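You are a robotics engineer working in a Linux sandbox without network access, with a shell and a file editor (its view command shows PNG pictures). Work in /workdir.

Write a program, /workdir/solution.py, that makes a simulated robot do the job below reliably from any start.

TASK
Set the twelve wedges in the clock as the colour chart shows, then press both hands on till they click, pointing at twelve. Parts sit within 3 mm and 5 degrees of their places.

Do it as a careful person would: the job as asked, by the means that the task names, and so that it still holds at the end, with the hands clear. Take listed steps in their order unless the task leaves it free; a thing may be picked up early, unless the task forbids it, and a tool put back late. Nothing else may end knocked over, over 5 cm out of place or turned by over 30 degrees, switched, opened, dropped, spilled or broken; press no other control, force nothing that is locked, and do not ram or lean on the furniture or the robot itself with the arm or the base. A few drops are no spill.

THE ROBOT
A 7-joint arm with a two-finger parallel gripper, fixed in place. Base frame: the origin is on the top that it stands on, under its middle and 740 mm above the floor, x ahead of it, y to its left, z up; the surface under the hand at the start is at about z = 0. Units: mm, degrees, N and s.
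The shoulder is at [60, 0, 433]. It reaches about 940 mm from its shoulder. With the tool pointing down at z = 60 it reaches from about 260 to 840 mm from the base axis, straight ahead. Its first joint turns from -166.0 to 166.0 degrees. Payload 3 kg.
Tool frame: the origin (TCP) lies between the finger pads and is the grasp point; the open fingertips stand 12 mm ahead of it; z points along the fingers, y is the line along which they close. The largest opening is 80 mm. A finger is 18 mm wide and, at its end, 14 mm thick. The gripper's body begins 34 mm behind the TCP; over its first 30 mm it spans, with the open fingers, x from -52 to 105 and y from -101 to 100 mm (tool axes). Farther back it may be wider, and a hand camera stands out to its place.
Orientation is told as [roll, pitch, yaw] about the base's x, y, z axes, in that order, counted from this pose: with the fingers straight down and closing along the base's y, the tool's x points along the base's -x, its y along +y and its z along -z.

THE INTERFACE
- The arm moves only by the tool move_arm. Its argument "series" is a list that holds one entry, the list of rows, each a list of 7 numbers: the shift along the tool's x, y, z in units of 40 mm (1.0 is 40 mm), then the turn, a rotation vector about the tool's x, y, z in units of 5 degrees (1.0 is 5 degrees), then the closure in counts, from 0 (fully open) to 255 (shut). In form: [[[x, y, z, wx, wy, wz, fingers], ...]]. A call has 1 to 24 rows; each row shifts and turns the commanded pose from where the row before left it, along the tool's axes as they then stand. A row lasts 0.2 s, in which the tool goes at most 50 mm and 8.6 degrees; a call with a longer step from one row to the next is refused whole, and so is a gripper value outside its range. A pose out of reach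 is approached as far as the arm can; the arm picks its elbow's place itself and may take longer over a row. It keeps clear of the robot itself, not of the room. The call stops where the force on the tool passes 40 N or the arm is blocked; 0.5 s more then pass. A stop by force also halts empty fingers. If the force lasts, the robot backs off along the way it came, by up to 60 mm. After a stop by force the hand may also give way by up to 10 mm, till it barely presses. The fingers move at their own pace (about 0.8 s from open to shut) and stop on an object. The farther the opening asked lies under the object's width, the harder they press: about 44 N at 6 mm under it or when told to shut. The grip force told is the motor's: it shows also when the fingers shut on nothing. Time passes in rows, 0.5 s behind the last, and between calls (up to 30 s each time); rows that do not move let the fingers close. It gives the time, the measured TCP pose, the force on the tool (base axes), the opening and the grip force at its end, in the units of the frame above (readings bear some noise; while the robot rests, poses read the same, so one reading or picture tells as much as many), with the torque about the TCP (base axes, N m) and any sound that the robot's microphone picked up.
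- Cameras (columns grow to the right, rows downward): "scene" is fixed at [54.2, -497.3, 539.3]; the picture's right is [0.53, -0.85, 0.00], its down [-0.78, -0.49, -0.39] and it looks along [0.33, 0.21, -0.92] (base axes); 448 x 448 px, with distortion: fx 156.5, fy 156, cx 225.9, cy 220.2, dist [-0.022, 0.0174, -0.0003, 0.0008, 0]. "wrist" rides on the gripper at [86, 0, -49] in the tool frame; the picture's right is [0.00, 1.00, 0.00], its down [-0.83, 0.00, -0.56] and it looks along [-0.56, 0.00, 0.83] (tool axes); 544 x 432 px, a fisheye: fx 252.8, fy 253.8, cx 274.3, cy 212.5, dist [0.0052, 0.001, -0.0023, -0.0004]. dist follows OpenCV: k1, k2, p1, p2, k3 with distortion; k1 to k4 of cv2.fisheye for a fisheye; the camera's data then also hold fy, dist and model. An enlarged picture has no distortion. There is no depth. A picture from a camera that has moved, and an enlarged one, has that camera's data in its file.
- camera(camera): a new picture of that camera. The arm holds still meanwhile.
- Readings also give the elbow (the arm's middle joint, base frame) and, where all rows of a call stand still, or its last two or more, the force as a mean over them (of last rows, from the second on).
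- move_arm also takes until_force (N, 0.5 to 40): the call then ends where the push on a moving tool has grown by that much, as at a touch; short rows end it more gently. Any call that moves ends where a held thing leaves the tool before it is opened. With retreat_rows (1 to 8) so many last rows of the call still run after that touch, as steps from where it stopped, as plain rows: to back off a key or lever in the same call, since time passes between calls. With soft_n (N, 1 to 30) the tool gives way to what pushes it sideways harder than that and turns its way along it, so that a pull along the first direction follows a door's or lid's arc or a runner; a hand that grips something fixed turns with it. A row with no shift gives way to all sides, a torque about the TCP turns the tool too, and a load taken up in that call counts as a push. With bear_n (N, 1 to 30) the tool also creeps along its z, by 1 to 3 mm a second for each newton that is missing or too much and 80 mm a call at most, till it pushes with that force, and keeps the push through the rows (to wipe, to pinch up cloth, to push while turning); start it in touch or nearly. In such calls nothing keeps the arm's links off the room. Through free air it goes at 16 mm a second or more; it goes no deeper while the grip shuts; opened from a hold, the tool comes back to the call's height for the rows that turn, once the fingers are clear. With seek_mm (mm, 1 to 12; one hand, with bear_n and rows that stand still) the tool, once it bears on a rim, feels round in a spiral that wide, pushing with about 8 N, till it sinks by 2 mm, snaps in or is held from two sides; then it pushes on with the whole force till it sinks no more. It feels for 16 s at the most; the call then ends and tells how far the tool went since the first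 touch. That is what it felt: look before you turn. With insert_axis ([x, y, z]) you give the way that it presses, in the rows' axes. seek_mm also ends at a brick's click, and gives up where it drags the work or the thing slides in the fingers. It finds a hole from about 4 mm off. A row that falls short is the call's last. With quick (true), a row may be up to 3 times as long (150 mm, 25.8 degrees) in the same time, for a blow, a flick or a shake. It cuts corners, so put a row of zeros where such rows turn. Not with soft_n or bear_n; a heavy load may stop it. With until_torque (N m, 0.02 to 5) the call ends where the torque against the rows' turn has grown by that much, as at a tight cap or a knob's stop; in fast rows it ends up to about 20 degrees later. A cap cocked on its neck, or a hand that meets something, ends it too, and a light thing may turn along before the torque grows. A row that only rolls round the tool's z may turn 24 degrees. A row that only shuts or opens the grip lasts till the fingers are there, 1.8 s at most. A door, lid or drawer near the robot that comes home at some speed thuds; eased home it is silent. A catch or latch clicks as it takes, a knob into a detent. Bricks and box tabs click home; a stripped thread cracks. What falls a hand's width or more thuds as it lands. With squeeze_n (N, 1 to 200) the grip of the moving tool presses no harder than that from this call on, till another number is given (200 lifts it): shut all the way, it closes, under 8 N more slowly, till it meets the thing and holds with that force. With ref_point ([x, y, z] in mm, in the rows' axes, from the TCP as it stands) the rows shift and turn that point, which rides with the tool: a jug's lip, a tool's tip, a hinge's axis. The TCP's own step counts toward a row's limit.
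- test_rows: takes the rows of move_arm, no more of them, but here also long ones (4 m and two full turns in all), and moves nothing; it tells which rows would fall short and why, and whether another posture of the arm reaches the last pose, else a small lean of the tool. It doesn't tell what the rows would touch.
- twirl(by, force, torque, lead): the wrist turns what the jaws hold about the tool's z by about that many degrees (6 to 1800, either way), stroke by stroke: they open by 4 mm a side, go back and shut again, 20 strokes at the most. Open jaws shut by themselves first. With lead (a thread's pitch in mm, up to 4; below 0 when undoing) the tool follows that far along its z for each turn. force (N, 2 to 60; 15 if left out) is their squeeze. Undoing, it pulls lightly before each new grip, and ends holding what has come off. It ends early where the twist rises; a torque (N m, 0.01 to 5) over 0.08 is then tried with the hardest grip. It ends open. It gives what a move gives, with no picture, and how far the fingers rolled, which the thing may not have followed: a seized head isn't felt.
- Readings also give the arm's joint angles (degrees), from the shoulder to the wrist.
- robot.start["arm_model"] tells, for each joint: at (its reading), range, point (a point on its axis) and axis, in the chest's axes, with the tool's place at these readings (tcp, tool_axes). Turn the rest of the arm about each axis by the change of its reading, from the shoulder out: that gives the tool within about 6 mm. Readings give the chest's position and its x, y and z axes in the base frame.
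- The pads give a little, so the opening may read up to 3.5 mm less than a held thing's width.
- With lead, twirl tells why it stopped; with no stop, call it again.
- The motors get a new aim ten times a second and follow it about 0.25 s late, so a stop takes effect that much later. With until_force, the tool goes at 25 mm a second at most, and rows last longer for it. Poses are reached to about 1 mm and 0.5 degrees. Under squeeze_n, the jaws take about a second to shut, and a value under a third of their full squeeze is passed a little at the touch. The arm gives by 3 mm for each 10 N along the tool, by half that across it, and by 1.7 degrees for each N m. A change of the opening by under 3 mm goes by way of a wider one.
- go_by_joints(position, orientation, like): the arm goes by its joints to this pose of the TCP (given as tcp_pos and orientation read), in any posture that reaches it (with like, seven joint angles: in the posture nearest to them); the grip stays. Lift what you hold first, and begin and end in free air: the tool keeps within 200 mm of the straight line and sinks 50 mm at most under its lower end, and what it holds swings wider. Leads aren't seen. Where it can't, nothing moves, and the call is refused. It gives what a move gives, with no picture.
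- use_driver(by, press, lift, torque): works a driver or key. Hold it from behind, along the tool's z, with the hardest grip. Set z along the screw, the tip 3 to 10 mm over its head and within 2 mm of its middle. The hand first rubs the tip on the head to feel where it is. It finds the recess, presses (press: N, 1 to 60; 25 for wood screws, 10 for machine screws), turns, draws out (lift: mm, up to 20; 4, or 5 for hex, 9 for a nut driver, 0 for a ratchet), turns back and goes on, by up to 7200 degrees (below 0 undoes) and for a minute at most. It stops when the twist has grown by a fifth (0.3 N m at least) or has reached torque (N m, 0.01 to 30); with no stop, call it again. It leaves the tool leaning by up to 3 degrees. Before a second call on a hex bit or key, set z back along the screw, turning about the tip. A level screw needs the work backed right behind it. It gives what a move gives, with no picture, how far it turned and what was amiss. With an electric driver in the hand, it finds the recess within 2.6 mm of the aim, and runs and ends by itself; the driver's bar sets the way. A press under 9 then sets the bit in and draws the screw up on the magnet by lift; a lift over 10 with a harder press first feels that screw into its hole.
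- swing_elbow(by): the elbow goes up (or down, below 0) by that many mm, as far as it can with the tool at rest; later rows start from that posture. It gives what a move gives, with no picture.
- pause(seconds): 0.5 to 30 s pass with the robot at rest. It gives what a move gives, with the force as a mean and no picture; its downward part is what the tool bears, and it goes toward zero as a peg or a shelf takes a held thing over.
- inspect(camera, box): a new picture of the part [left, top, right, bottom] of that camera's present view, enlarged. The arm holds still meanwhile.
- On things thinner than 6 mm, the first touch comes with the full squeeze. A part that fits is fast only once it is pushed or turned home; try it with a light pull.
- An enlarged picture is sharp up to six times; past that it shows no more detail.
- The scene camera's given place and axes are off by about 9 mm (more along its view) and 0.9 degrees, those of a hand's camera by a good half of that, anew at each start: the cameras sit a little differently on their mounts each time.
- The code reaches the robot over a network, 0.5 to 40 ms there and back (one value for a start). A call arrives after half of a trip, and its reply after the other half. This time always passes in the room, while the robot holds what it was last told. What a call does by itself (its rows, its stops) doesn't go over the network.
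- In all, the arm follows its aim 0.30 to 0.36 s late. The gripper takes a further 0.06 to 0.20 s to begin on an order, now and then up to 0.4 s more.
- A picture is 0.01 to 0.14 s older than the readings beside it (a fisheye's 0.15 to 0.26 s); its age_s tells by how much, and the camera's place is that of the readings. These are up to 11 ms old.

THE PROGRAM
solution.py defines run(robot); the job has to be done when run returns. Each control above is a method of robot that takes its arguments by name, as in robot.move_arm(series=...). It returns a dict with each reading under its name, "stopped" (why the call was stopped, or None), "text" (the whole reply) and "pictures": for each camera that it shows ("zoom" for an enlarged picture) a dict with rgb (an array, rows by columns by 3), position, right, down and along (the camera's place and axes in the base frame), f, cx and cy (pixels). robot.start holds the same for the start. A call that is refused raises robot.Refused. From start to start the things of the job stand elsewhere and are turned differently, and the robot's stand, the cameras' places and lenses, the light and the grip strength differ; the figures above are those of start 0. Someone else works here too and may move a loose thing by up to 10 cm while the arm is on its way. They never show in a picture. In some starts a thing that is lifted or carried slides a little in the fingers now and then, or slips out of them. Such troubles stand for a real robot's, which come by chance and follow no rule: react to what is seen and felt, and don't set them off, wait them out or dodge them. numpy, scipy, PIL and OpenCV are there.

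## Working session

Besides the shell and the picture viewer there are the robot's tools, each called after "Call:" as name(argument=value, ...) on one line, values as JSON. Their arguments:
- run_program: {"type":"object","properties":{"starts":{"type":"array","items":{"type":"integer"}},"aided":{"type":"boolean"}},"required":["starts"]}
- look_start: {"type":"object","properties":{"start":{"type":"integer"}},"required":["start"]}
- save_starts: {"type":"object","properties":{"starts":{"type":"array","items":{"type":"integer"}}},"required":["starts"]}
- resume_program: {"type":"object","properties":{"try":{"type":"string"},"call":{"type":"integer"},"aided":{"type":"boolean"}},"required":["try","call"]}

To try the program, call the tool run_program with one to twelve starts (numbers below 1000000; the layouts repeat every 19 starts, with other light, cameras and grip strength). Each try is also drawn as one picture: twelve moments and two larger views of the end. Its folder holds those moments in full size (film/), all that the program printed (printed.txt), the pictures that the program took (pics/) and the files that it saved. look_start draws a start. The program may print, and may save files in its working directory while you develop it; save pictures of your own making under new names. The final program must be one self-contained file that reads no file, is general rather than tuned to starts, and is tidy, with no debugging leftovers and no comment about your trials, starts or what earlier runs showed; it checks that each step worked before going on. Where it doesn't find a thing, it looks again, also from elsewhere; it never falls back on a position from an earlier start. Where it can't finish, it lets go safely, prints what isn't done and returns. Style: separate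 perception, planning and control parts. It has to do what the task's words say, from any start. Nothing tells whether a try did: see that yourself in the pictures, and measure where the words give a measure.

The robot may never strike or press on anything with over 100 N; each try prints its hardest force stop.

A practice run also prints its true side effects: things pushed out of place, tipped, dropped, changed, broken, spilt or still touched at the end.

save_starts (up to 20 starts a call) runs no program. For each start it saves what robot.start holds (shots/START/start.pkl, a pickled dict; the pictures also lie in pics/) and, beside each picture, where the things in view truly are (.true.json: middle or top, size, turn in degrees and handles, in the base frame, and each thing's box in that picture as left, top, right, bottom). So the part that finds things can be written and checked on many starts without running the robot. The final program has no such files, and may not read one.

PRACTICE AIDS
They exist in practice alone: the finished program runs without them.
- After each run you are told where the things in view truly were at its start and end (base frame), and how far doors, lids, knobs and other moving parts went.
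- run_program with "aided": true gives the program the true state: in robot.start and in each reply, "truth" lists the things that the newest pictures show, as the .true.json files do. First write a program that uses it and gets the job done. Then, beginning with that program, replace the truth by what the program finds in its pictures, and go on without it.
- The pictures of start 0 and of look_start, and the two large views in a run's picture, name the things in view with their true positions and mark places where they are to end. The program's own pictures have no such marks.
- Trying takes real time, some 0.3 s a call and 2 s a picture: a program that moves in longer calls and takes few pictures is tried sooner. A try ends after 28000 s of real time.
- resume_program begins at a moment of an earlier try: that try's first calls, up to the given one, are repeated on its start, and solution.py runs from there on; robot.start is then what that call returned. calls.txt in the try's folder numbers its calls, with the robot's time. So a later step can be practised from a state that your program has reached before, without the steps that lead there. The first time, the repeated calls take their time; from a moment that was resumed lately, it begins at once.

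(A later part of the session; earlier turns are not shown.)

```bash
cd /workdir && sed -n 361,700p src/20_perception.py
```

```text
            total, weights = total + weight[..., None] * values[..., 1:], weights + weight
        self.layers = list(np.moveaxis(total / weights[..., None], -1, 0).astype(np.float32))
        self.seen = weights > 1e-3

    def opened(self, mask, width):
        disc = cv2.getStructuringElement(cv2.MORPH_ELLIPSE, (int(width / self.CELL) | 1,) * 2)
        return cv2.morphologyEx(mask.astype(np.uint8), cv2.MORPH_OPEN, disc) > 0

    def patches(self, mask, least_area):
        """The convex outlines of the mask's patches, the largest first."""
        count, labels, stats, _ = cv2.connectedComponentsWithStats(mask.astype(np.uint8))
        areas = stats[:, cv2.CC_STAT_AREA] * self.CELL ** 2
        return [cv2.convexHull(self.points[labels == i][:, :2].astype(np.float32))[:, 0]
                for i in sorted(range(1, count), key=lambda i: -areas[i]) if areas[i] > least_area]

    def inside(self, polygon, by):
        solid = Solid.prism(polygon, -1000, 1000)
        return solid.distance(self.points.reshape(-1, 3)).reshape(self.seen.shape) < -by


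def find_table(views):
    """The outline of the table's top, or None."""
    plan = PlanView(views, 0, lambda view: [view.colours.table])
    patches = plan.patches(plan.opened(plan.layers[0] > 0.5, 12), 60000)
    return cv2.approxPolyDP(np.concatenate([cv2.convexHull(np.concatenate(patches))]), 10, True)[:, 0] if patches else None


def chart_likeness(views, poses):
    """How well the pictures show a tan dial with coloured patches on white card at each pose."""
    tan = apply(CHART_DIAL, at_height(np.r_[circle(42, 5), circle(98)[1::2]], 0))
    patches = apply(CHART_DIAL, at_height(circle(92, 12), 0))
    paper = apply(CHART_FACE, at_height([(x, y) for x in (-195, 55, 198) for y in (-138, 100)]
                                        + [(68, -20), (198, -20), (-150, -138), (10, -138), (-70, 112)], 0))
    ahead = at_height([(x, -115) for x in np.linspace(-190, 190, 5)], 4)
    groups = np.repeat(np.arange(4), [len(tan), len(patches), len(paper), len(ahead)])
    points = np.einsum("pij,nj->pni", poses[:, :3, :3], np.r_[tan, patches, paper, ahead]) + poses[:, None, :3, 3]
    normals = poses[:, :3, :3] @ CHART_FACE[:3, 2]
    total = np.zeros(len(poses))
    for view in views:
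        colours = view.colours
        wanted = np.dstack([colours.wood, colours.other & ~colours.paper, colours.paper, colours.table | colours.wood])
        votes = view.sample(((wanted - 0.6) * view.open_pixels[..., None]).astype(np.float32), points)
        faces_us = dot(normals, unit(view.eye - points[:, 0])) > 0.25
        total += faces_us * votes[:, np.arange(len(groups)), groups].mean(axis=1)
    return total


def find_chart(views, table):
    """The chart's pose, or None."""
    plan = PlanView(views, CHART_DIAL[2, 3], lambda view: [view.colours.wood])
    likely = (cv2.blur(plan.layers[0], (15, 15)) > 0.45) & plan.inside(table, 30)
    spots = plan.points[::6, ::6][likely[::6, ::6]]
    middle = frame(origin=CHART_DIAL[:3, 3] * [1, 1, 0])
    poses = np.array([level_frame(x, y, 0, np.degrees(np.arctan2(y, x)) - 90 + yaw) @ inverse(middle)
                      for x, y, _ in spots for yaw in range(-75, 76, 15)]).reshape(-1, 4, 4)
    if not len(poses):
        return None
    steps = np.array([middle @ level_frame(x, y, 0, yaw) @ inverse(middle)
                      for x, y, yaw in itertools.product((-4, 0, 4), (-4, 0, 4), (-3, 0, 3))])
    fits = []
    for pose in poses[np.argsort(-chart_likeness(views, poses))[:5]]:
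        for _ in range(6):
            pose = pose @ steps[chart_likeness(views, pose @ steps).argmax()]
        fits.append(fit_chart(views, pose))
    best = max(fits, key=lambda fit: fit.score * min(fit.count, 200))
    return best.pose if best.score > 0.35 and best.count > 100 else None


def fit_chart(views, pose):
    views = [view for view in views if apply(inverse(pose @ CHART_FACE), view.eye)[2] > 80]
    if not views:
        return Fit(pose, 0.0, 0.0)
    return fit_outline(views, CHART_OUTLINE, pose, (8, 6, 4, 3, 2), springs((20, 20, 0.01), (0.001, 0.001, 10)))


def read_chart(views, chart):
    """The colour of each hour's patch on the chart, against the tan beside it; None if one is not in view."""
    colours = []
    for hour in HOURS:
        place = chart @ CHART_DIAL @ hour_frame(hour)
        patch = apply(place, at_height(circle(6, 6) + (92, 0), 0))
        beside = apply(place, at_height([(x, side * 0.268 * x) for x in (90, 100, 110) for side in (-1, 1)], 0))
        showing = [view for view in views if view.shows(np.r_[patch, beside]).all()
                   and dot(place[:3, 2], unit(view.eye - patch[0])) > 0.3]
        if not showing:
            return None
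        view = max(showing, key=lambda view: view.focal[0] / np.linalg.norm(view.eye - patch[0]))
        rgb = view.rgb * view.camera.balance
        colours.append(np.median(view.sample(rgb, patch), axis=0) * CHART_TAN / view.sample(rgb, beside).mean())
    return np.array(colours)


def find_boards(views, table, screens):
    plan = PlanView(views, BOARD_HEIGHT, lambda view: [view.colours.wood], screens)
    wood = plan.opened((plan.layers[0] > 0.5) & plan.inside(table, 10), 9)
    boxes = [cv2.minAreaRect(patch) for patch in plan.patches(wood, 12000)]
    return [Solid.prism(cv2.boxPoints((middle, np.add(size, 5), angle)), -10, BOARD_HEIGHT)
            for middle, size, angle in boxes]


def find_clutter_and_spots(views, table, screens):
    """The solids of the large things that are no part of the job, and the spots where small things lie."""
    def stands_out(view):
        light = view.colours.light.astype(np.float32)
        dark = light < 0.55 * cv2.morphologyEx(light, cv2.MORPH_CLOSE, np.ones((11, 11), np.uint8))
        return [view.colours.other | dark]

    plan = PlanView(views, 14, stands_out, screens)
    odd = plan.layers[0] * plan.inside(table, 40)
    large = plan.opened(odd > 0.5, 60)
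    clutter = []
    for patch in plan.patches(large, 5000):
        patch = cv2.approxPolyDP(patch, 3, True)[:, 0]
        crown = patch.mean(axis=0) + 0.75 * (patch - patch.mean(axis=0))
        clutter.append(Solid(np.r_[at_height(patch, 0), at_height(patch, 25), at_height(crown, CLUTTER_HEIGHT)]))
    odd = cv2.GaussianBlur(odd * ~ndimage.binary_dilation(large, iterations=3), (0, 0), 6 / plan.CELL)
    peaks = (odd == ndimage.maximum_filter(odd, 13)) & (odd > 0.3) & (np.linalg.norm(plan.points, axis=-1) < 980)
    return clutter, list(plan.points[peaks][np.argsort(-odd[peaks])])


# ---- Wedges and hands ----------------------------------------------------------------

HUE_BANDS = ((-12, 11), (11, 31), (31, 62), (80, 135), (160, 205), (205, 250), (250, 305), (305, 348))


@dataclass
class Blob:
    """A patch of a picture that may be a part: its middle ray, its area (mm2) and the planes that touch it."""
    view: View
    ray: np.ndarray
    area: float
    light: float
    normals: np.ndarray


@dataclass(eq=False)
class Part:
    shape: Shape
    pose: np.ndarray
    score: float = 1.0
    colours: list = field(default_factory=list)
    hour: int = 0
    on_dial: np.ndarray = None

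    @property
    def middle(self):
        return apply(self.pose, self.shape.middle)

    @property
    def solids(self):
        return [solid.placed(self.pose) for solid in self.shape.solids]

    @property
    def name(self):
        return f"wedge {self.hour}" if self.shape is WEDGE else self.shape.name


def find_blobs(view, screens):
    """Patches that are neither table nor wood, taken whole and also split by colour."""
    colours = view.colours
    free = view.open_pixels & ~view.pixels_behind(screens)
    fringe = ndimage.binary_dilation(~free, iterations=2)
    vivid = colours.saturation > 0.2
    kinds = [free, colours.light < 0.5, ~vivid & (colours.light < 1.1), ~vivid & (colours.light > 0.8)]
    kinds += [vivid & colours.within(*band) for band in HUE_BANDS]
    pixel = np.linalg.norm(view.meet_level(np.array(view.rgb.shape[1::-1]) / 2, 20) - view.eye) / view.focal[0]
    disc = cv2.getStructuringElement(cv2.MORPH_ELLIPSE, (max(3, int(2.2 / pixel) | 1),) * 2)
    headings, blobs, taken = circle(1, 16), [], []
    for kind in kinds:
        mask = cv2.morphologyEx((colours.other & free & kind).astype(np.uint8), cv2.MORPH_CLOSE, np.ones((2, 2)))
        count, labels, stats, middles = cv2.connectedComponentsWithStats(cv2.morphologyEx(mask, cv2.MORPH_OPEN, disc))
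        for i in range(1, count):
            size = np.linalg.norm(view.meet_level(middles[i], 20) - view.eye) / view.focal[0]
            area = stats[i, cv2.CC_STAT_AREA] * size ** 2
            if not 120 < area < 2600 or any(np.abs(stats[i, :4] - box).max() * size < 2 for box in taken):
                continue
            patch = labels == i
            if (patch & fringe).sum() * size > 40:
                continue
            taken.append(stats[i, :4])
            hull = cv2.convexHull(np.argwhere(patch)[:, ::-1].astype(np.int32))[:, 0]
            touch = hull[(headings @ hull.T).argmax(axis=1)]
            normals = unit(np.cross(view.rays(touch + headings[:, ::-1] * [-1, 1]), view.rays(touch)))
            middle = view.rays((hull.max(axis=0) + hull.min(axis=0)) / 2)
            normals *= -np.sign(normals @ middle)[:, None]
            blobs.append(Blob(view, middle, area, float(np.median(colours.light[patch])), normals))
    return blobs


def crossing(a, b):
    """The point where two blobs' rays pass each other, and by how much they miss."""
    lengths = np.linalg.lstsq(np.c_[a.ray, -b.ray], b.view.eye - a.view.eye, rcond=None)[0]
    on_a, on_b = a.view.eye + lengths[0] * a.ray, b.view.eye + lengths[1] * b.ray
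    return (on_a + on_b) / 2, np.linalg.norm(on_a - on_b)


@lru_cache(maxsize=None)
def attitudes():
    """Rotations spread over all ways to lie."""
    heights = np.linspace(1, -1, 200)
    leans = Rotation.from_euler("yz", np.c_[np.arccos(heights), 2.39996 * np.arange(200)]).as_matrix()
    return np.array([lean @ turn(Z, spin) for lean in leans for spin in range(0, 360, 15)])


def likely_poses(shape, blobs, count):
    """Distinct poses in which the shape best fills the planes that touch the blobs."""
    normals = np.concatenate([blob.normals for blob in blobs])
    limits = np.concatenate([blob.normals @ blob.view.eye for blob in blobs])
    rotations = attitudes()
    room = limits - ((normals @ rotations).reshape(-1, 3) @ shape.corners.T).max(axis=1).reshape(len(rotations), -1)
    origins = room @ np.linalg.pinv(normals).T
    misfit = np.sqrt(np.abs(room - origins @ normals.T) + 0.3).mean(axis=1)
    upright = rotations[:, 2, 2] > 0.999
    poses = []
    for turn_index in range(count):
        best = (misfit + (100 * ~upright if turn_index < 2 else 0)).argmin()
        poses.append(frame(rotations[best], origins[best]))
        for symmetry in shape.symmetries:
            likeness = np.einsum("nij,ij->n", rotations, rotations[best] @ symmetry[:3, :3])
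            misfit[(likeness > 1 + 2 * np.cos(np.radians(25))) & (upright | (turn_index >= 2))] = np.inf
    return poses


def upright_form(shape, pose):
    return max((pose @ symmetry for symmetry in shape.symmetries), key=lambda form: form[2, 2])


def plausibility(shape, fit):
    """The fit's score, less a penalty where the part would sink into the table or lie in an unusual way."""
    lowest = apply(fit.pose, shape.corners)[:, 2].min()
    return fit.score - 0.05 * max(-1.5 - lowest, 0) - 0.03 * (upright_form(shape, fit.pose)[2, 2] < 0.7)


def match_part(views, blobs, screens):
    """The part that best explains blobs seen from different places, or None."""
    shapes = [WEDGE] if max(blob.area for blob in blobs) > 450 else []
    if max(blob.area for blob in blobs) < 900 and min(blob.light for blob in blobs) < 0.7:
        shapes += [HOUR_HAND, MINUTE_HAND]
    fits = [(shape, fit_part(views, shape, pose, (3, 2, 1.2), screens=screens))
            for shape in shapes for pose in likely_poses(shape, blobs, 7)]
    fits = sorted(fits, key=lambda found: -plausibility(*found))[:2]
    fits = [(shape, fit_part(views, shape, fit.pose, (2.5, 1.5, 1, 0.7), screens=screens)) for shape, fit in fits]
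    shape, fit = max(fits, key=lambda found: plausibility(*found), default=(None, None))
    if fit is None or fit.count < 25 or plausibility(shape, fit) < 0.55:
        return None
    part = Part(shape, upright_form(shape, fit.pose), plausibility(shape, fit))
    part.colours = face_colours(views, part, screens)
    return part


def find_parts(views, screens, known):
    """The wedges and hands, other than the known ones, that at least two of the pictures show."""
    blobs = [find_blobs(view, screens) for view in views]
    pairs = [(*crossing(a, b), a, b) for first, second in itertools.combinations(blobs, 2)
             for a in first for b in second if 0.4 < a.area / b.area < 2.5]
    pairs = [pair for pair in pairs if pair[1] < 7 and -2 < pair[0][2] < 75]
    found, tried = [], []
    for point, _, a, b in sorted(pairs, key=lambda pair: pair[1] - min(pair[2].area, pair[3].area) / 300):
        settled = [*known, *(part for part in found if part.score > 0.75)]
        if (any(solid.distance(point[None])[0] < 6 for part in settled for solid in part.solids)
                or sum(np.linalg.norm(point - other) < 15 for other in tried) >= 4):
            continue
        tried.append(point)
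        part = match_part(views, (a, b), [*screens, *(solid for other in settled for solid in other.solids)])
        if part and not any(overlap(part, other) for other in known):
            rivals = [other for other in found if overlap(part, other)]
            if all(part.score > rival.score for rival in rivals):
                found = [other for other in found if other not in rivals] + [part]
    return found


def overlap(a, b):
    return any(solid.distance(np.r_[[one.middle], apply(one.pose, (one.shape.corners + one.shape.middle) / 2)]).min() < 0
               for one, other in ((a, b), (b, a)) for solid in other.solids)


def face_colours(views, part, screens=()):
    """The colour of the part's uppermost face in each picture that shows it, against the light round about."""
    body = part.solids[0]
    top = body.planes[body.planes[:, 2].argmax()]
    middle = part.middle - top[:3] * (top[:3] @ part.middle + top[3])
    points = (body.corners[np.argsort(-body.corners @ top[:3])[:4]] + middle) / 2
    points = np.r_[points, (points + middle) / 2]
    around = part.middle + at_height(np.r_[circle(38), circle(50)], -WEDGE_HEIGHT / 2)
    colours = []
    for view in views:
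        seen = view.shows(points, screens=screens)
        if seen.sum() > 3 and top[:3] @ unit(view.eye - middle) > 0.2:
            levels = view.sample(view.colours.ground_light, around)
            level = np.percentile(levels[levels > 0.3], 70) if (levels > 0.3).sum() > 8 else 1.0
            rgb = np.median(view.sample(view.rgb, points[seen]), axis=0)
            colours.append(rgb * view.camera.balance / (view.colours.exposure * level))
    return colours


def colour_gap(colours, wanted):
    """How unlike a wedge looks to a wanted colour. Glare pales a face, so its deepest tint counts."""
    if not len(colours):
        return 1.0
    seen, wanted = np.log(np.array(colours) + 0.2), np.log(wanted + 0.2)
    tints, wanted_tint = seen - seen.mean(axis=1, keepdims=True), wanted - wanted.mean()
    tint = tints[np.linalg.norm(tints, axis=1).argmax()]
    depth = np.clip(tint @ wanted_tint / (wanted_tint @ wanted_tint + 1e-9), 0.45, 1.25)
    tint_gap = np.linalg.norm(tint - depth * wanted_tint) + 0.3 * abs(1 - depth) * np.linalg.norm(wanted_tint)
    return float(tint_gap ** 2 + 0.4 * (np.median(seen.max(axis=1)) - wanted.max()) ** 2)


def match_colours(wedges, wanted):
    """Pairs wedges with wanted colours, each used once, as (wedge index, colour index, gap)."""
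    gaps = np.array([[colour_gap(wedge.colours, colour) for colour in wanted] for wedge in wedges])
    return [(i, j, gaps[i, j]) for i, j in zip(*linear_sum_assignment(gaps))] if gaps.size else []


def fit_held(view, shape, tool, in_hand, screens):
    """Where a part sits in the fingers. They fix it along their closing line; it may have slid across that."""
    outline, own = shape.outline.placed(in_hand), [solid.placed(in_hand) for solid in shape.solids]
    stiffness = springs((5, 0.3, 5), (1.5, 10, 3))

    def fit_from(x, z, tilt):
        start = tool @ frame(turn(Y, tilt), (x, 0, z))
        return fit_outline([view], outline, start, (3, 2, 1.2, 0.8, 0.5), stiffness, own if len(own) > 1 else (), screens)

    best = fit_from(0, 0, 0)
    for starts in (itertools.product((-4, 0, 4), (-3, 0, 4), (0,)), itertools.product((-7, 0, 7), (0, 6), (-25, -12, 12, 25))):
        if best.score < 0.85:
            best = max([best, *(fit_from(*start) for start in starts)], key=lambda fit: fit.score)
    return Fit(inverse(tool) @ best.pose @ in_hand, best.score, best.count)
```

```bash
cd /workdir && cat src/30_planning.py
```

```text
# ======================================================================================
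# Planning
# ======================================================================================

class Kinematics:
    """The arm's joints, from the model that the robot gives. Works on many postures at once."""

    def __init__(self, start):
        model, chest = start["arm_model"], np.array(start["chest position"])
        self.rest, self.limits = np.array(model["at"]), np.array(model["range"])
        self.points, self.axes = np.array(model["point"]) + chest, unit(np.array(model["axis"]))
        self.tool = frame(Rotation.from_matrix(np.transpose(model["tool_axes"])).as_matrix(), model["tcp"] + chest)
        self.shoulder = self.points[0]

    def forward(self, postures):
        """The tool's poses, and each joint's point and axis."""
        chain, points, axes = np.tile(np.eye(4), (len(postures), 1, 1)), [], []
        for point, axis, angles in zip(self.points, self.axes, (postures - self.rest).T):
            points.append(chain[:, :3, :3] @ point + chain[:, :3, 3])
            axes.append(chain[:, :3, :3] @ axis)
            joint = np.tile(np.eye(4), (len(postures), 1, 1))
            joint[:, :3, :3] = Rotation.from_rotvec(angles[:, None] * axis, degrees=True).as_matrix()
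            joint[:, :3, 3] = point - joint[:, :3, :3] @ point
            chain = chain @ joint
        return chain @ self.tool, np.stack(points, axis=1), np.stack(axes, axis=1)

    def plain_postures(self, tools):
        wrist = tools[:, :3, 3] - 200 * tools[:, :3, 2] - self.shoulder
        bearing = np.degrees(np.arctan2(wrist[:, 1], wrist[:, 0]))
        heading = np.degrees(np.arctan2(-tools[:, 1, 0] - tools[:, 0, 1], tools[:, 1, 1] - tools[:, 0, 0]))
        postures = np.tile([0.0, 10, 0, 125, 0, 45, 0], (len(tools), 1))
        postures[:, 0], postures[:, 6] = bearing, (bearing - heading + 225) % 360 - 225
        return postures

    def solve(self, tools, seeds=None):
        """Postures with the elbow up that reach the poses; rows of NaN where none does."""
        tools = np.asarray(tools)
        postures = self.plain_postures(tools) if seeds is None else np.array(seeds, float)
        freedom, busy = np.array([1, 1, 0.15, 1, 0.6, 1, 1]), np.arange(len(tools))
        for _ in range(60):
            reached, points, axes = self.forward(postures[busy])
            turns = Rotation.from_matrix(tools[busy, :3, :3] @ reached[:, :3, :3].transpose(0, 2, 1)).as_rotvec()
            errors = np.c_[tools[busy, :3, 3] - reached[:, :3, 3], 300 * turns]
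            slopes = np.concatenate([np.cross(axes, reached[:, None, :3, 3] - points), 300 * axes], axis=2)
            slopes *= freedom[:, None]
            pulls = np.linalg.solve(slopes.transpose(0, 2, 1) @ slopes + 100 * np.eye(6), errors[..., None])
            steps = np.degrees(freedom * (slopes @ pulls)[..., 0])
            steps *= np.minimum(1, 15 / (np.abs(steps).max(axis=1, keepdims=True) + 1e-9))
            postures[busy] = np.clip(postures[busy] + steps, self.limits[:, 0] + 4, self.limits[:, 1] - 4)
            busy = busy[np.linalg.norm(errors, axis=1) > 0.5]
            if not len(busy):
                break
        postures[busy] = np.nan
        return postures

    def strain(self, postures):
        """A cost for postures near a joint's end, with a straight wrist or elbow, or with a twisted arm."""
        room = np.minimum(postures - self.limits[:, 0], self.limits[:, 1] - postures)
        return (np.maximum(12 - room, 0).sum(axis=1) + 0.8 * np.maximum(15 - np.abs(postures[:, 5]), 0)
                + 0.6 * np.maximum(50 - postures[:, 3], 0) + 0.05 * np.abs(postures[:, [2, 4]]).sum(axis=1))


@lru_cache(maxsize=None)
def body_skin():
    return np.concatenate([solid.skin(5.0) for solid in GRIPPER_BODY])


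@lru_cache(maxsize=None)
def finger_skin():
    return np.concatenate([solid.skin(2.5) for solid in finger_solids(1.0)])


@lru_cache(maxsize=None)
def part_skin(shape):
    return np.concatenate([solid.skin(4.0) for solid in shape.solids])


class Cloud:
    """Points on something that rides with the tool, gathered in small balls for quick tests."""
    BALL = 26.0

    def __init__(self, points, caution=0.0):
        self.points, self.caution = points, caution
        cells, owner = np.unique(np.floor(points / 30), axis=0, return_inverse=True)
        self.middles, self.owner = (cells + 0.5) * 30, owner.ravel()


@lru_cache(maxsize=None)
def gripper_clouds(gap):
    fingers = finger_skin().copy()
    fingers[:, 1] += np.sign(fingers[:, 1]) * (gap - 1) / 2
    return body_cloud(), Cloud(fingers)


@lru_cache(maxsize=None)
def body_cloud():
    return Cloud(body_skin(), caution=2.0)


def hand_clouds(gap, shape=None, in_hand=None):
    """The gripper at that opening, with the part that it holds."""
    held = () if shape is None else (Cloud(apply(in_hand, part_skin(shape))),)
    return gripper_clouds(round(gap)) + held


class Obstacles:
    """Solids, each already grown by the margin to be kept from it."""

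    def __init__(self, solids):
        self.solids = solids
        self.planes = np.concatenate([solid.planes for solid in solids])
        self.firsts = np.cumsum([0] + [len(solid.planes) for solid in solids[:-1]])

    def distances(self, points):
        return np.maximum.reduceat(self.planes[:, :3] @ points.T + self.planes[:, 3:], self.firsts, axis=0)

    def clearance(self, clouds, tools, enough=10.0):
        """The least room left round the clouds at any of the tool's poses, up to `enough`."""
        for tool, cloud in itertools.product(tools, clouds):
            near = self.distances(apply(tool, cloud.middles)) < enough + cloud.caution + cloud.BALL
            for index in np.flatnonzero(near.any(axis=1)):
                points = apply(tool, cloud.points[near[index][cloud.owner]])
                enough = min(enough, self.solids[index].distance(points).min() - cloud.caution)
            if enough < 0:
                break
        return enough


@dataclass
class Scene:
    """All that is known of the room."""
    lookout: np.ndarray
    table: np.ndarray = None
    chart: np.ndarray = None
    dial: np.ndarray = None
    boards: list = field(default_factory=list)
    clutter: list = field(default_factory=list)
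    loose: list = field(default_factory=list)
    fitted: list = field(default_factory=list)

    def seat(self, part):
        if part.shape is WEDGE:
            return self.dial @ pocket_seat(part.hour)
        return self.dial @ frame(origin=(NUT_TOP if part.shape is HOUR_HAND else SLEEVE_TOP) * Z)

    def move_dial(self, dial):
        self.dial = dial
        for part in self.fitted:
            part.pose = dial @ part.on_dial

    def misfit(self, part):
        """How far (mm) and by how many degrees the part is from its seat."""
        error = inverse(self.seat(part)) @ upright_form(part.shape, part.pose)
        return np.linalg.norm(error[:3, 3]), np.linalg.norm(rotation_vector(error[:3, :3]))

    def forget(self, part):
        self.loose = [other for other in self.loose if other is not part]
        self.fitted = [other for other in self.fitted if other is not part]

    def enter(self, part):
        """Files a part whose pose has just been measured as fitted or as loose."""
        self.forget(part)
        distance, degrees = self.misfit(part)
        if (part.hour or part.shape is not WEDGE) and distance < 2.5 and degrees < 6:
            part.on_dial = inverse(self.dial) @ part.pose
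            self.fitted.append(part)
        else:
            self.loose.append(part)

    def large_solids(self):
        return self.chart_solids() + self.clutter

    def chart_solids(self):
        return [] if self.chart is None else [CHART_BODY.placed(self.chart)]

    def dial_solids(self):
        return [] if self.dial is None else [DIAL_BODY.placed(self.dial), DIAL_POST.placed(self.dial)]

    def part_solids(self, without=None):
        return [solid for part in self.loose + self.fitted if part is not without for solid in part.solids]

    def tall_solids(self):
        """What the arm's links could meet. Any far edge of the table may be a wall."""
        solids = [solid.grown(12) for solid in self.chart_solids()]
        solids += [Solid.box(*(self.lookout[:, None] + [-60, 60])), Solid([], np.array([[0, 0, 1, -1.5]]))]
        if self.table is not None:
            edges = Solid.prism(self.table, -1, 1).planes
            solids += [Solid([], -edge[None]).grown(35) for edge in edges if edge[3] < -480]
        return solids

    def obstacles(self, without=None):
        solids = self.tall_solids() + self.clutter + [solid.grown(3) for solid in STAND]
        solids += [solid.grown(1) for solid in self.boards + self.dial_solids() + self.part_solids(without)]
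        return Obstacles(solids)

    def floor_at(self, point):
        on_board = any(board.distance(np.array([[*point[:2], 0]]))[0] < 0 for board in self.boards)
        return BOARD_HEIGHT if on_board else 0.0


@dataclass
class Grip:
    """Where the tool is in a part's frame, how wide the part is there, and how poor a hold it is."""
    tool: np.ndarray
    width: float
    cost: float


def grips_about(middle, closing, width, cost, setbacks):
    """Grips that close along one axis, come from every side of it, and stop their tips short of the middle."""
    start = Z if abs(closing[2]) < 0.5 else Y
    for side, angle, setback in itertools.product((1, -1), np.arange(0, 360, 7.5), setbacks):
        ahead = turn(closing, angle) @ start
        axes = np.c_[np.cross(side * closing, ahead), side * closing, ahead]
        yield Grip(frame(axes, middle - (FINGERTIP + setback) * ahead), width, cost + 1.5 * (setback - setbacks[0]))


@lru_cache(maxsize=None)
def grips_for(shape):
    if shape is not WEDGE:
        return [grip for angle in range(-75, 91, 15)
                for grip in grips_about(shape.middle, turn(Z, angle) @ Y, 2 * HUB_RADIUS, 0.1 * abs(angle), (-3.3, -2, -0.5))]
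    grips = list(grips_about(shape.middle, X, WEDGE_LENGTH, 0, (-1, 1, 3, 5)))
    for along in (0, -7, 7):
        for grip in grips_about(along * X, Y, 0, 30 + 0.5 * abs(along), (-1, 1, 3, 5)):
            pad = apply(grip.tool, [(x, 0, z) for x in (-9, 9) for z in np.linspace(-12, 12, 25)])
            farthest = pad[np.abs(pad[:, 2]) < WEDGE_HEIGHT / 2, 0].max(initial=along)
            grip.width = np.interp(farthest, WEDGE_FACE[:2, 0], (WEDGE_NARROW, WEDGE_WIDE))
            grips.append(grip)
    return grips + list(grips_about(shape.middle, Z, WEDGE_HEIGHT, 20, (-3, 0, 4, 8)))


def lean_of(tool):
    """How far the tool leans from pointing straight down."""
    return angle_between(tool[:3, 2], -Z)


def line_of(tool, offset, spacing=10.0):
    count = int(np.linalg.norm(offset) / spacing) + 2
    return [shifted(tool, share * offset) for share in np.linspace(0, 1, count)]


@dataclass
class Pick:
    """The hand comes from `before` to `tool` with that opening, shuts, and takes the part away by `lift`."""
    grip: Grip
    tool: np.ndarray
    before: np.ndarray
    opening: float
    lift: np.ndarray
    cost: float


@dataclass
class Put:
    """The hand comes down from `above` to `tool`, lets go with that opening and goes back up."""
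    tool: np.ndarray
    above: np.ndarray
    opening: float
    cost: float


class Planner:
    """Finds views, grips and paths that the arm can reach without touching anything."""
    APPROACH, LIFT, HOVER = 55.0, 65.0, 40.0

    def __init__(self, kinematics, scene):
        self.kinematics, self.scene = kinematics, scene

    def postures(self, tools):
        """For each pose a posture whose links keep clear of the room (else NaN), and its cost."""
        postures = self.kinematics.solve(tools)
        postures[self.link_clearance(np.nan_to_num(postures)) < 0] = np.nan
        return postures, np.nan_to_num(self.kinematics.strain(postures), nan=np.inf)

    def link_clearance(self, postures):
        joints = self.kinematics.forward(postures)[1]
        links = np.stack([joints[:, a] + share * (joints[:, b] - joints[:, a])
                          for a, b in ((3, 4), (5, 6)) for share in np.linspace(0, 1, 5)], axis=1)
        distances = Obstacles(self.scene.tall_solids()).distances(links.reshape(-1, 3))
        return distances.min(axis=0).reshape(len(postures), -1).min(axis=1) - 62

    def follows(self, first, *later):
        """Whether the arm gets from its posture at the first pose to the later ones without a jump."""
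        start = self.postures([first])[0]
        if np.isnan(start).any():
            return False
        ends = self.kinematics.solve(later, np.repeat(start, len(later), axis=0))
        return bool(np.abs(ends - start).max() < 50 and self.link_clearance(ends).min() > 0)

    # ---- Views

    def views_of(self, target, distance, wishes, clouds, earlier=()):
        """For each wish (bearing from the robot's side, slant), a pose that shows the target from a new side."""
        bearing = np.degrees(np.arctan2(target[1], target[0] - self.kinematics.shoulder[0]))
        options = np.array(list(itertools.product(range(-165, 181, 15), (0, 12, 24, 34, 46), (1, 1.25, 1.6))))
        tools = []
        for heading, slant, farther in options:
            axes = turn(Z, bearing + heading) @ turn(Y, 34 - slant) @ DOWN
            tools.append(frame(axes, target - axes @ (LENS + LENS_AXIS * distance * farther)))
        strain = self.postures(tools)[1]
        rays = np.array([tool[:3, :3] @ LENS_AXIS for tool in tools])
        obstacles, chosen, used = self.scene.obstacles(), [], list(earlier)
        for heading, slant in wishes:
            wanted = turn(Z, bearing + heading) @ turn(Y, -slant) @ -Z
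            costs = (strain + np.degrees(np.arccos(np.clip(rays @ wanted, -1, 1))) + 35 * (options[:, 2] - 1)
                     + 0.05 * np.abs(options[:, 0] - heading))
            for ray in used:
                costs = costs + 2 * np.maximum(32 - np.degrees(np.arccos(np.clip(rays @ ray, -1, 1))), 0)
            for index in np.argsort(costs)[:np.isfinite(costs).sum()]:
                if self.sees(tools[index], target) and obstacles.clearance(clouds, [tools[index]], 30) > 25:
                    chosen.append(tools[index])
                    used.append(rays[index])
                    break
        return chosen

    def sees(self, tool, target):
        near = target + at_height(circle(22, 6), 8)
        return not any(solid.hides(apply(tool, LENS), near).any() for solid in STAND + self.scene.chart_solids())

    # ---- Grips

    def pick_with(self, part, grip):
        """The way to take the part with that grip, or None."""
        tool = part.pose @ grip.tool
        back, others = -self.APPROACH * tool[:3, 2], self.scene.obstacles(without=part)
        if others.clearance(hand_clouds(grip.width), [tool], 1) < 0:
            return None
        itself = Obstacles(part.solids)
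        for slack in (10, 7, 4.5, 3):
            clouds = hand_clouds(grip.width + 2 * slack)
            room = min(others.clearance(clouds, line_of(tool, back), 4), itself.clearance(clouds, line_of(tool, back), 4))
            if room >= 0:
                break
        else:
            return None
        clouds = hand_clouds(grip.width, part.shape, inverse(grip.tool))
        for lift in (self.LIFT * Z, self.LIFT * unit(unit(back) + Z), self.LIFT * unit(back + 10 * Z)):
            if (others.clearance(clouds, line_of(shifted(tool, 0.15 * lift), 0.85 * lift), 1) >= 0
                    and self.follows(shifted(tool, back), tool, shifted(tool, lift))):
                return Pick(grip, tool, shifted(tool, back), grip.width + 2 * slack, lift, 10 - slack + 4 - room)
        return None

    def put_at(self, part, goal, in_hand, width):
        """The way to set the held part down at the goal and let go, or None."""
        tool, others = goal @ inverse(in_hand), self.scene.obstacles(without=part)
        way = line_of(tool, self.HOVER * Z)
        lying = [solid for other in self.scene.loose if other is not part for solid in other.solids]
        if (others.clearance(hand_clouds(width), way, 1) < 0
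                or lying and Obstacles(lying).clearance(hand_clouds(width, part.shape, in_hand)[2:], way, 1) < 0.5):
            return None
        for slack in (4.5, 3, 2):
            room = others.clearance(hand_clouds(width + 2 * slack), way, 3)
            if room >= -0.5:
                return Put(tool, way[-1], width + 2 * slack, 2 * (7.5 - slack - room)) if self.follows(way[-1], tool) else None
        return None

    def cheapest(self, part, options, tries=250):
        """The best of the (cost, grip, goal) options that can be carried out, as (pick, goal, cost), or None."""
        if not options:
            return None
        picks = self.postures([part.pose @ grip.tool for _, grip, _ in options])
        puts = self.postures([goal @ grip.tool for _, grip, goal in options])
        costs = np.array([cost for cost, _, _ in options]) + picks[1] + puts[1]
        costs += np.nan_to_num(0.02 * np.abs(picks[0] - puts[0]).max(axis=1))
        best, known = None, {}
        for index in np.argsort(costs)[:np.isfinite(costs).sum()]:
            _, grip, goal = options[index]
            if best and (costs[index] >= best[2] or tries < 0):
                break
            if id(grip) not in known:
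                known[id(grip)] = self.pick_with(part, grip)
            pick = known[id(grip)]
            put = pick and self.put_at(part, goal, inverse(grip.tool), grip.width)
            tries -= 1 if best else 0
            if put and (best is None or costs[index] + pick.cost + put.cost < best[2]):
                best = pick, goal, costs[index] + pick.cost + put.cost
        return best

    def usable_grips(self, part):
        return [grip for grip in grips_for(part.shape)
                if lean_of(part.pose @ grip.tool) < 68 and abs((part.pose @ grip.tool)[2, 1]) < 0.7]

    def plan_fitting(self, part):
        """A grip that takes the part straight from where it lies to its seat."""
        options = []
        for grip, symmetry in itertools.product(self.usable_grips(part), part.shape.symmetries):
            goal = self.scene.seat(part) @ symmetry
            lean = lean_of(goal @ grip.tool)
            if lean < 55 and abs((goal @ grip.tool)[2, 1]) < 0.1:
                options.append((grip.cost + 0.4 * lean + 0.1 * lean_of(part.pose @ grip.tool), grip, goal))
        return self.cheapest(part, options)

    def free_spots(self, part, near, count):
        """Level places, well clear of everything and within easy reach."""
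        scene = self.scene
        grid = at_height(np.stack(np.meshgrid(np.arange(-100, 700, 20), np.arange(-700, 700, 20)), axis=-1), 10).reshape(-1, 3)
        things = scene.dial_solids() + scene.part_solids(without=part) + scene.clutter
        things += [solid.grown(70) for solid in scene.chart_solids() + [PLATE.placed(frame(origin=-70 * Z))]]
        room = np.minimum(Obstacles(things).distances(grid).min(axis=0), -Solid.prism(scene.table, -999, 999).distance(grid) - 80)
        for board in scene.boards:
            room[np.abs(Solid.prism(board.corners[:, :2], -999, 999).distance(grid)) < 38] = 0
        reach = np.linalg.norm(grid - self.kinematics.shoulder * [1, 1, 0], axis=1)
        costs = (3 * np.maximum(85 - room, 0) + 0.1 * np.linalg.norm(grid - near, axis=1)
                 + 0.5 * np.maximum(np.abs(reach - 440) - 100, 0) + np.where(room < 45, np.inf, 0))
        spots = []
        while len(spots) < count and np.isfinite(costs.min()):
            spot = grid[costs.argmin()]
            spots.append(np.r_[spot[:2], scene.floor_at(spot)])
            costs[np.linalg.norm(grid - spot, axis=1) < 150] = np.inf
        return spots

    def restings(self, part, in_hand, spots):
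        """(cost, pose) for ways to lay the held part on the spots, the nearer to flat the better."""
        ways = []
        for lean in np.arange(-60, 61, 7.5):
            axes = turn(Y, lean) @ DOWN @ in_hand[:3, :3]
            tilt = angle_between(upright_form(part.shape, frame(axes))[:3, 2], Z)
            ways.append((0.2 * abs(lean) + (tilt if tilt < 35 else 50 + 0.5 * abs(tilt - 90)), axes))
        found = []
        for (cost, axes), (rank, spot) in itertools.product(sorted(ways, key=lambda way: way[0])[:7], enumerate(spots)):
            bearing = np.degrees(np.arctan2(spot[1], spot[0]))
            height = -(part.shape.corners @ axes[2]).min()
            found += [(cost + 5 * rank, frame(turn(Z, bearing + heading) @ axes, spot + height * Z)) for heading in (0, 90, -90, 150)]
        return found

    def plan_shifting(self, part):
        """A grip that takes the part to a free spot and lays it as flat as can be."""
        spots, picks = self.free_spots(part, part.middle, 2), []
        grips = self.usable_grips(part)
        strain = self.postures([part.pose @ grip.tool for grip in grips])[1] if grips else []
        covered = set()
        for grip in sorted((g for g, s in zip(grips, strain) if s < np.inf), key=lambda g: g.cost):
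            if grip.tool[:3, :3].tobytes() not in covered and self.pick_with(part, grip):
                covered.add(grip.tool[:3, :3].tobytes())
                picks.append(grip)
        options = [(grip.cost + 0.2 * lean_of(part.pose @ grip.tool) + cost, grip, goal)
                   for grip in picks for cost, goal in self.restings(part, inverse(grip.tool), spots)]
        return self.cheapest(part, sorted(options, key=lambda option: option[0])[:1500], tries=20)

    def plan_laying(self, part, in_hand, width, near):
        """The way to lay the held part down on a free spot, or None."""
        options = self.restings(part, in_hand, self.free_spots(part, near, 3))
        strain = self.postures([goal @ inverse(in_hand) for _, goal in options])[1] if options else []
        for cost, index in sorted((cost + s, index) for index, ((cost, _), s) in enumerate(zip(options, strain))):
            put = self.put_at(part, options[index][1], in_hand, width) if cost < np.inf else None
            if put:
                return put
        return None

    def is_cramped(self, part):
        """Whether the part's seat leaves no room for the usual grip from above."""
        seat = self.scene.seat(part)
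        return not any(self.put_at(part, seat, inverse(grip.tool), grip.width) for grip in grips_for(part.shape)
                       if grip.cost < 4 and lean_of(seat @ grip.tool) < 16)

    # ---- Paths

    def swing_is_clear(self, a, b, clouds, obstacles, room):
        """Whether the joints can turn evenly from a to b. Close to the ends, their own room will do."""
        ends = self.kinematics.forward(np.array([a, b]))[0]
        count = int(max(np.abs(b - a).max() / 4, np.linalg.norm(ends[1, :3, 3] - ends[0, :3, 3]) / 15)) + 3
        postures = a + np.linspace(0, 1, count)[:, None] * (b - a)
        tools = self.kinematics.forward(postures)[0]
        places = tools[:, :3, 3]
        chord = unit(places[-1] - places[0])
        if (np.linalg.norm(np.cross(places - places[0], chord), axis=1).max() > 150
                or places[:, 2].min() < min(places[0, 2], places[-1, 2]) - 30):
            return False
        links = self.link_clearance(postures)
        if links.min() < min(0, links[0], links[-1]):
            return False
        travelled = np.r_[0, np.cumsum(np.linalg.norm(np.diff(places, axis=0), axis=1) + np.abs(b - a).max() / count)]
        first, last = (obstacles.clearance(clouds, [tool], room) - 1 for tool in ends)
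        needed = np.minimum(room, np.minimum(first + 0.15 * travelled, last + 0.15 * (travelled[-1] - travelled)))
        return all(obstacles.clearance(clouds, [tool], room) >= need for tool, need in zip(tools[1:-1], needed[1:-1]))

    def path(self, start, tool, clouds, without=None):
        """(pose, posture) stations that lead from the start posture to the pose, or None."""
        goal = self.postures([tool])[0][0]
        if np.isnan(goal).any():
            return None
        obstacles, here = self.scene.obstacles(without), self.kinematics.forward(start[None])[0][0]

        def raised(pose, posture, rise, inward):
            toward = unit((self.kinematics.shoulder - pose[:3, 3]) * [1, 1, 0])
            return self.kinematics.solve([shifted(pose, rise * Z + inward * toward)], [posture])[0]

        def tucked(posture):
            return np.array([posture[0] + posture[2] * np.cos(np.radians(posture[1])), -15, 0, 150, 0, 45, posture[6]])

        steps = ((40, 0), (90, 0), (60, 60), (60, -60), (150, 0), (130, 120))
        routes = [[]] + [[raised(blend(here, tool, 0.5), (start + goal) / 2, *step)] for step in steps]
        for step in steps:
            leave, arrive = raised(here, start, *step), raised(tool, goal, *step)
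            routes += [[leave], [arrive], [leave, arrive]]
        for step in steps:
            leave, arrive = raised(here, start, *step), raised(tool, goal, *step)
            across = [tucked(start) + share * (tucked(goal) - tucked(start)) for share in (0, 0.33, 0.67, 1)]
            routes += [[leave, (across[0] + across[3]) / 2, arrive], [leave, *across, arrive], across]
        for route in routes:
            stations = np.array([start, *route, goal])
            if np.isnan(stations).any():
                continue
            poses = self.kinematics.forward(stations)[0]
            if (obstacles.clearance(clouds, poses[1:-1], 12) >= 10
                    and all(self.swing_is_clear(a, b, clouds, obstacles, 15) for a, b in zip(stations, stations[1:]))):
                return list(zip([*poses[1:-1], tool], stations[1:]))
        return None
```

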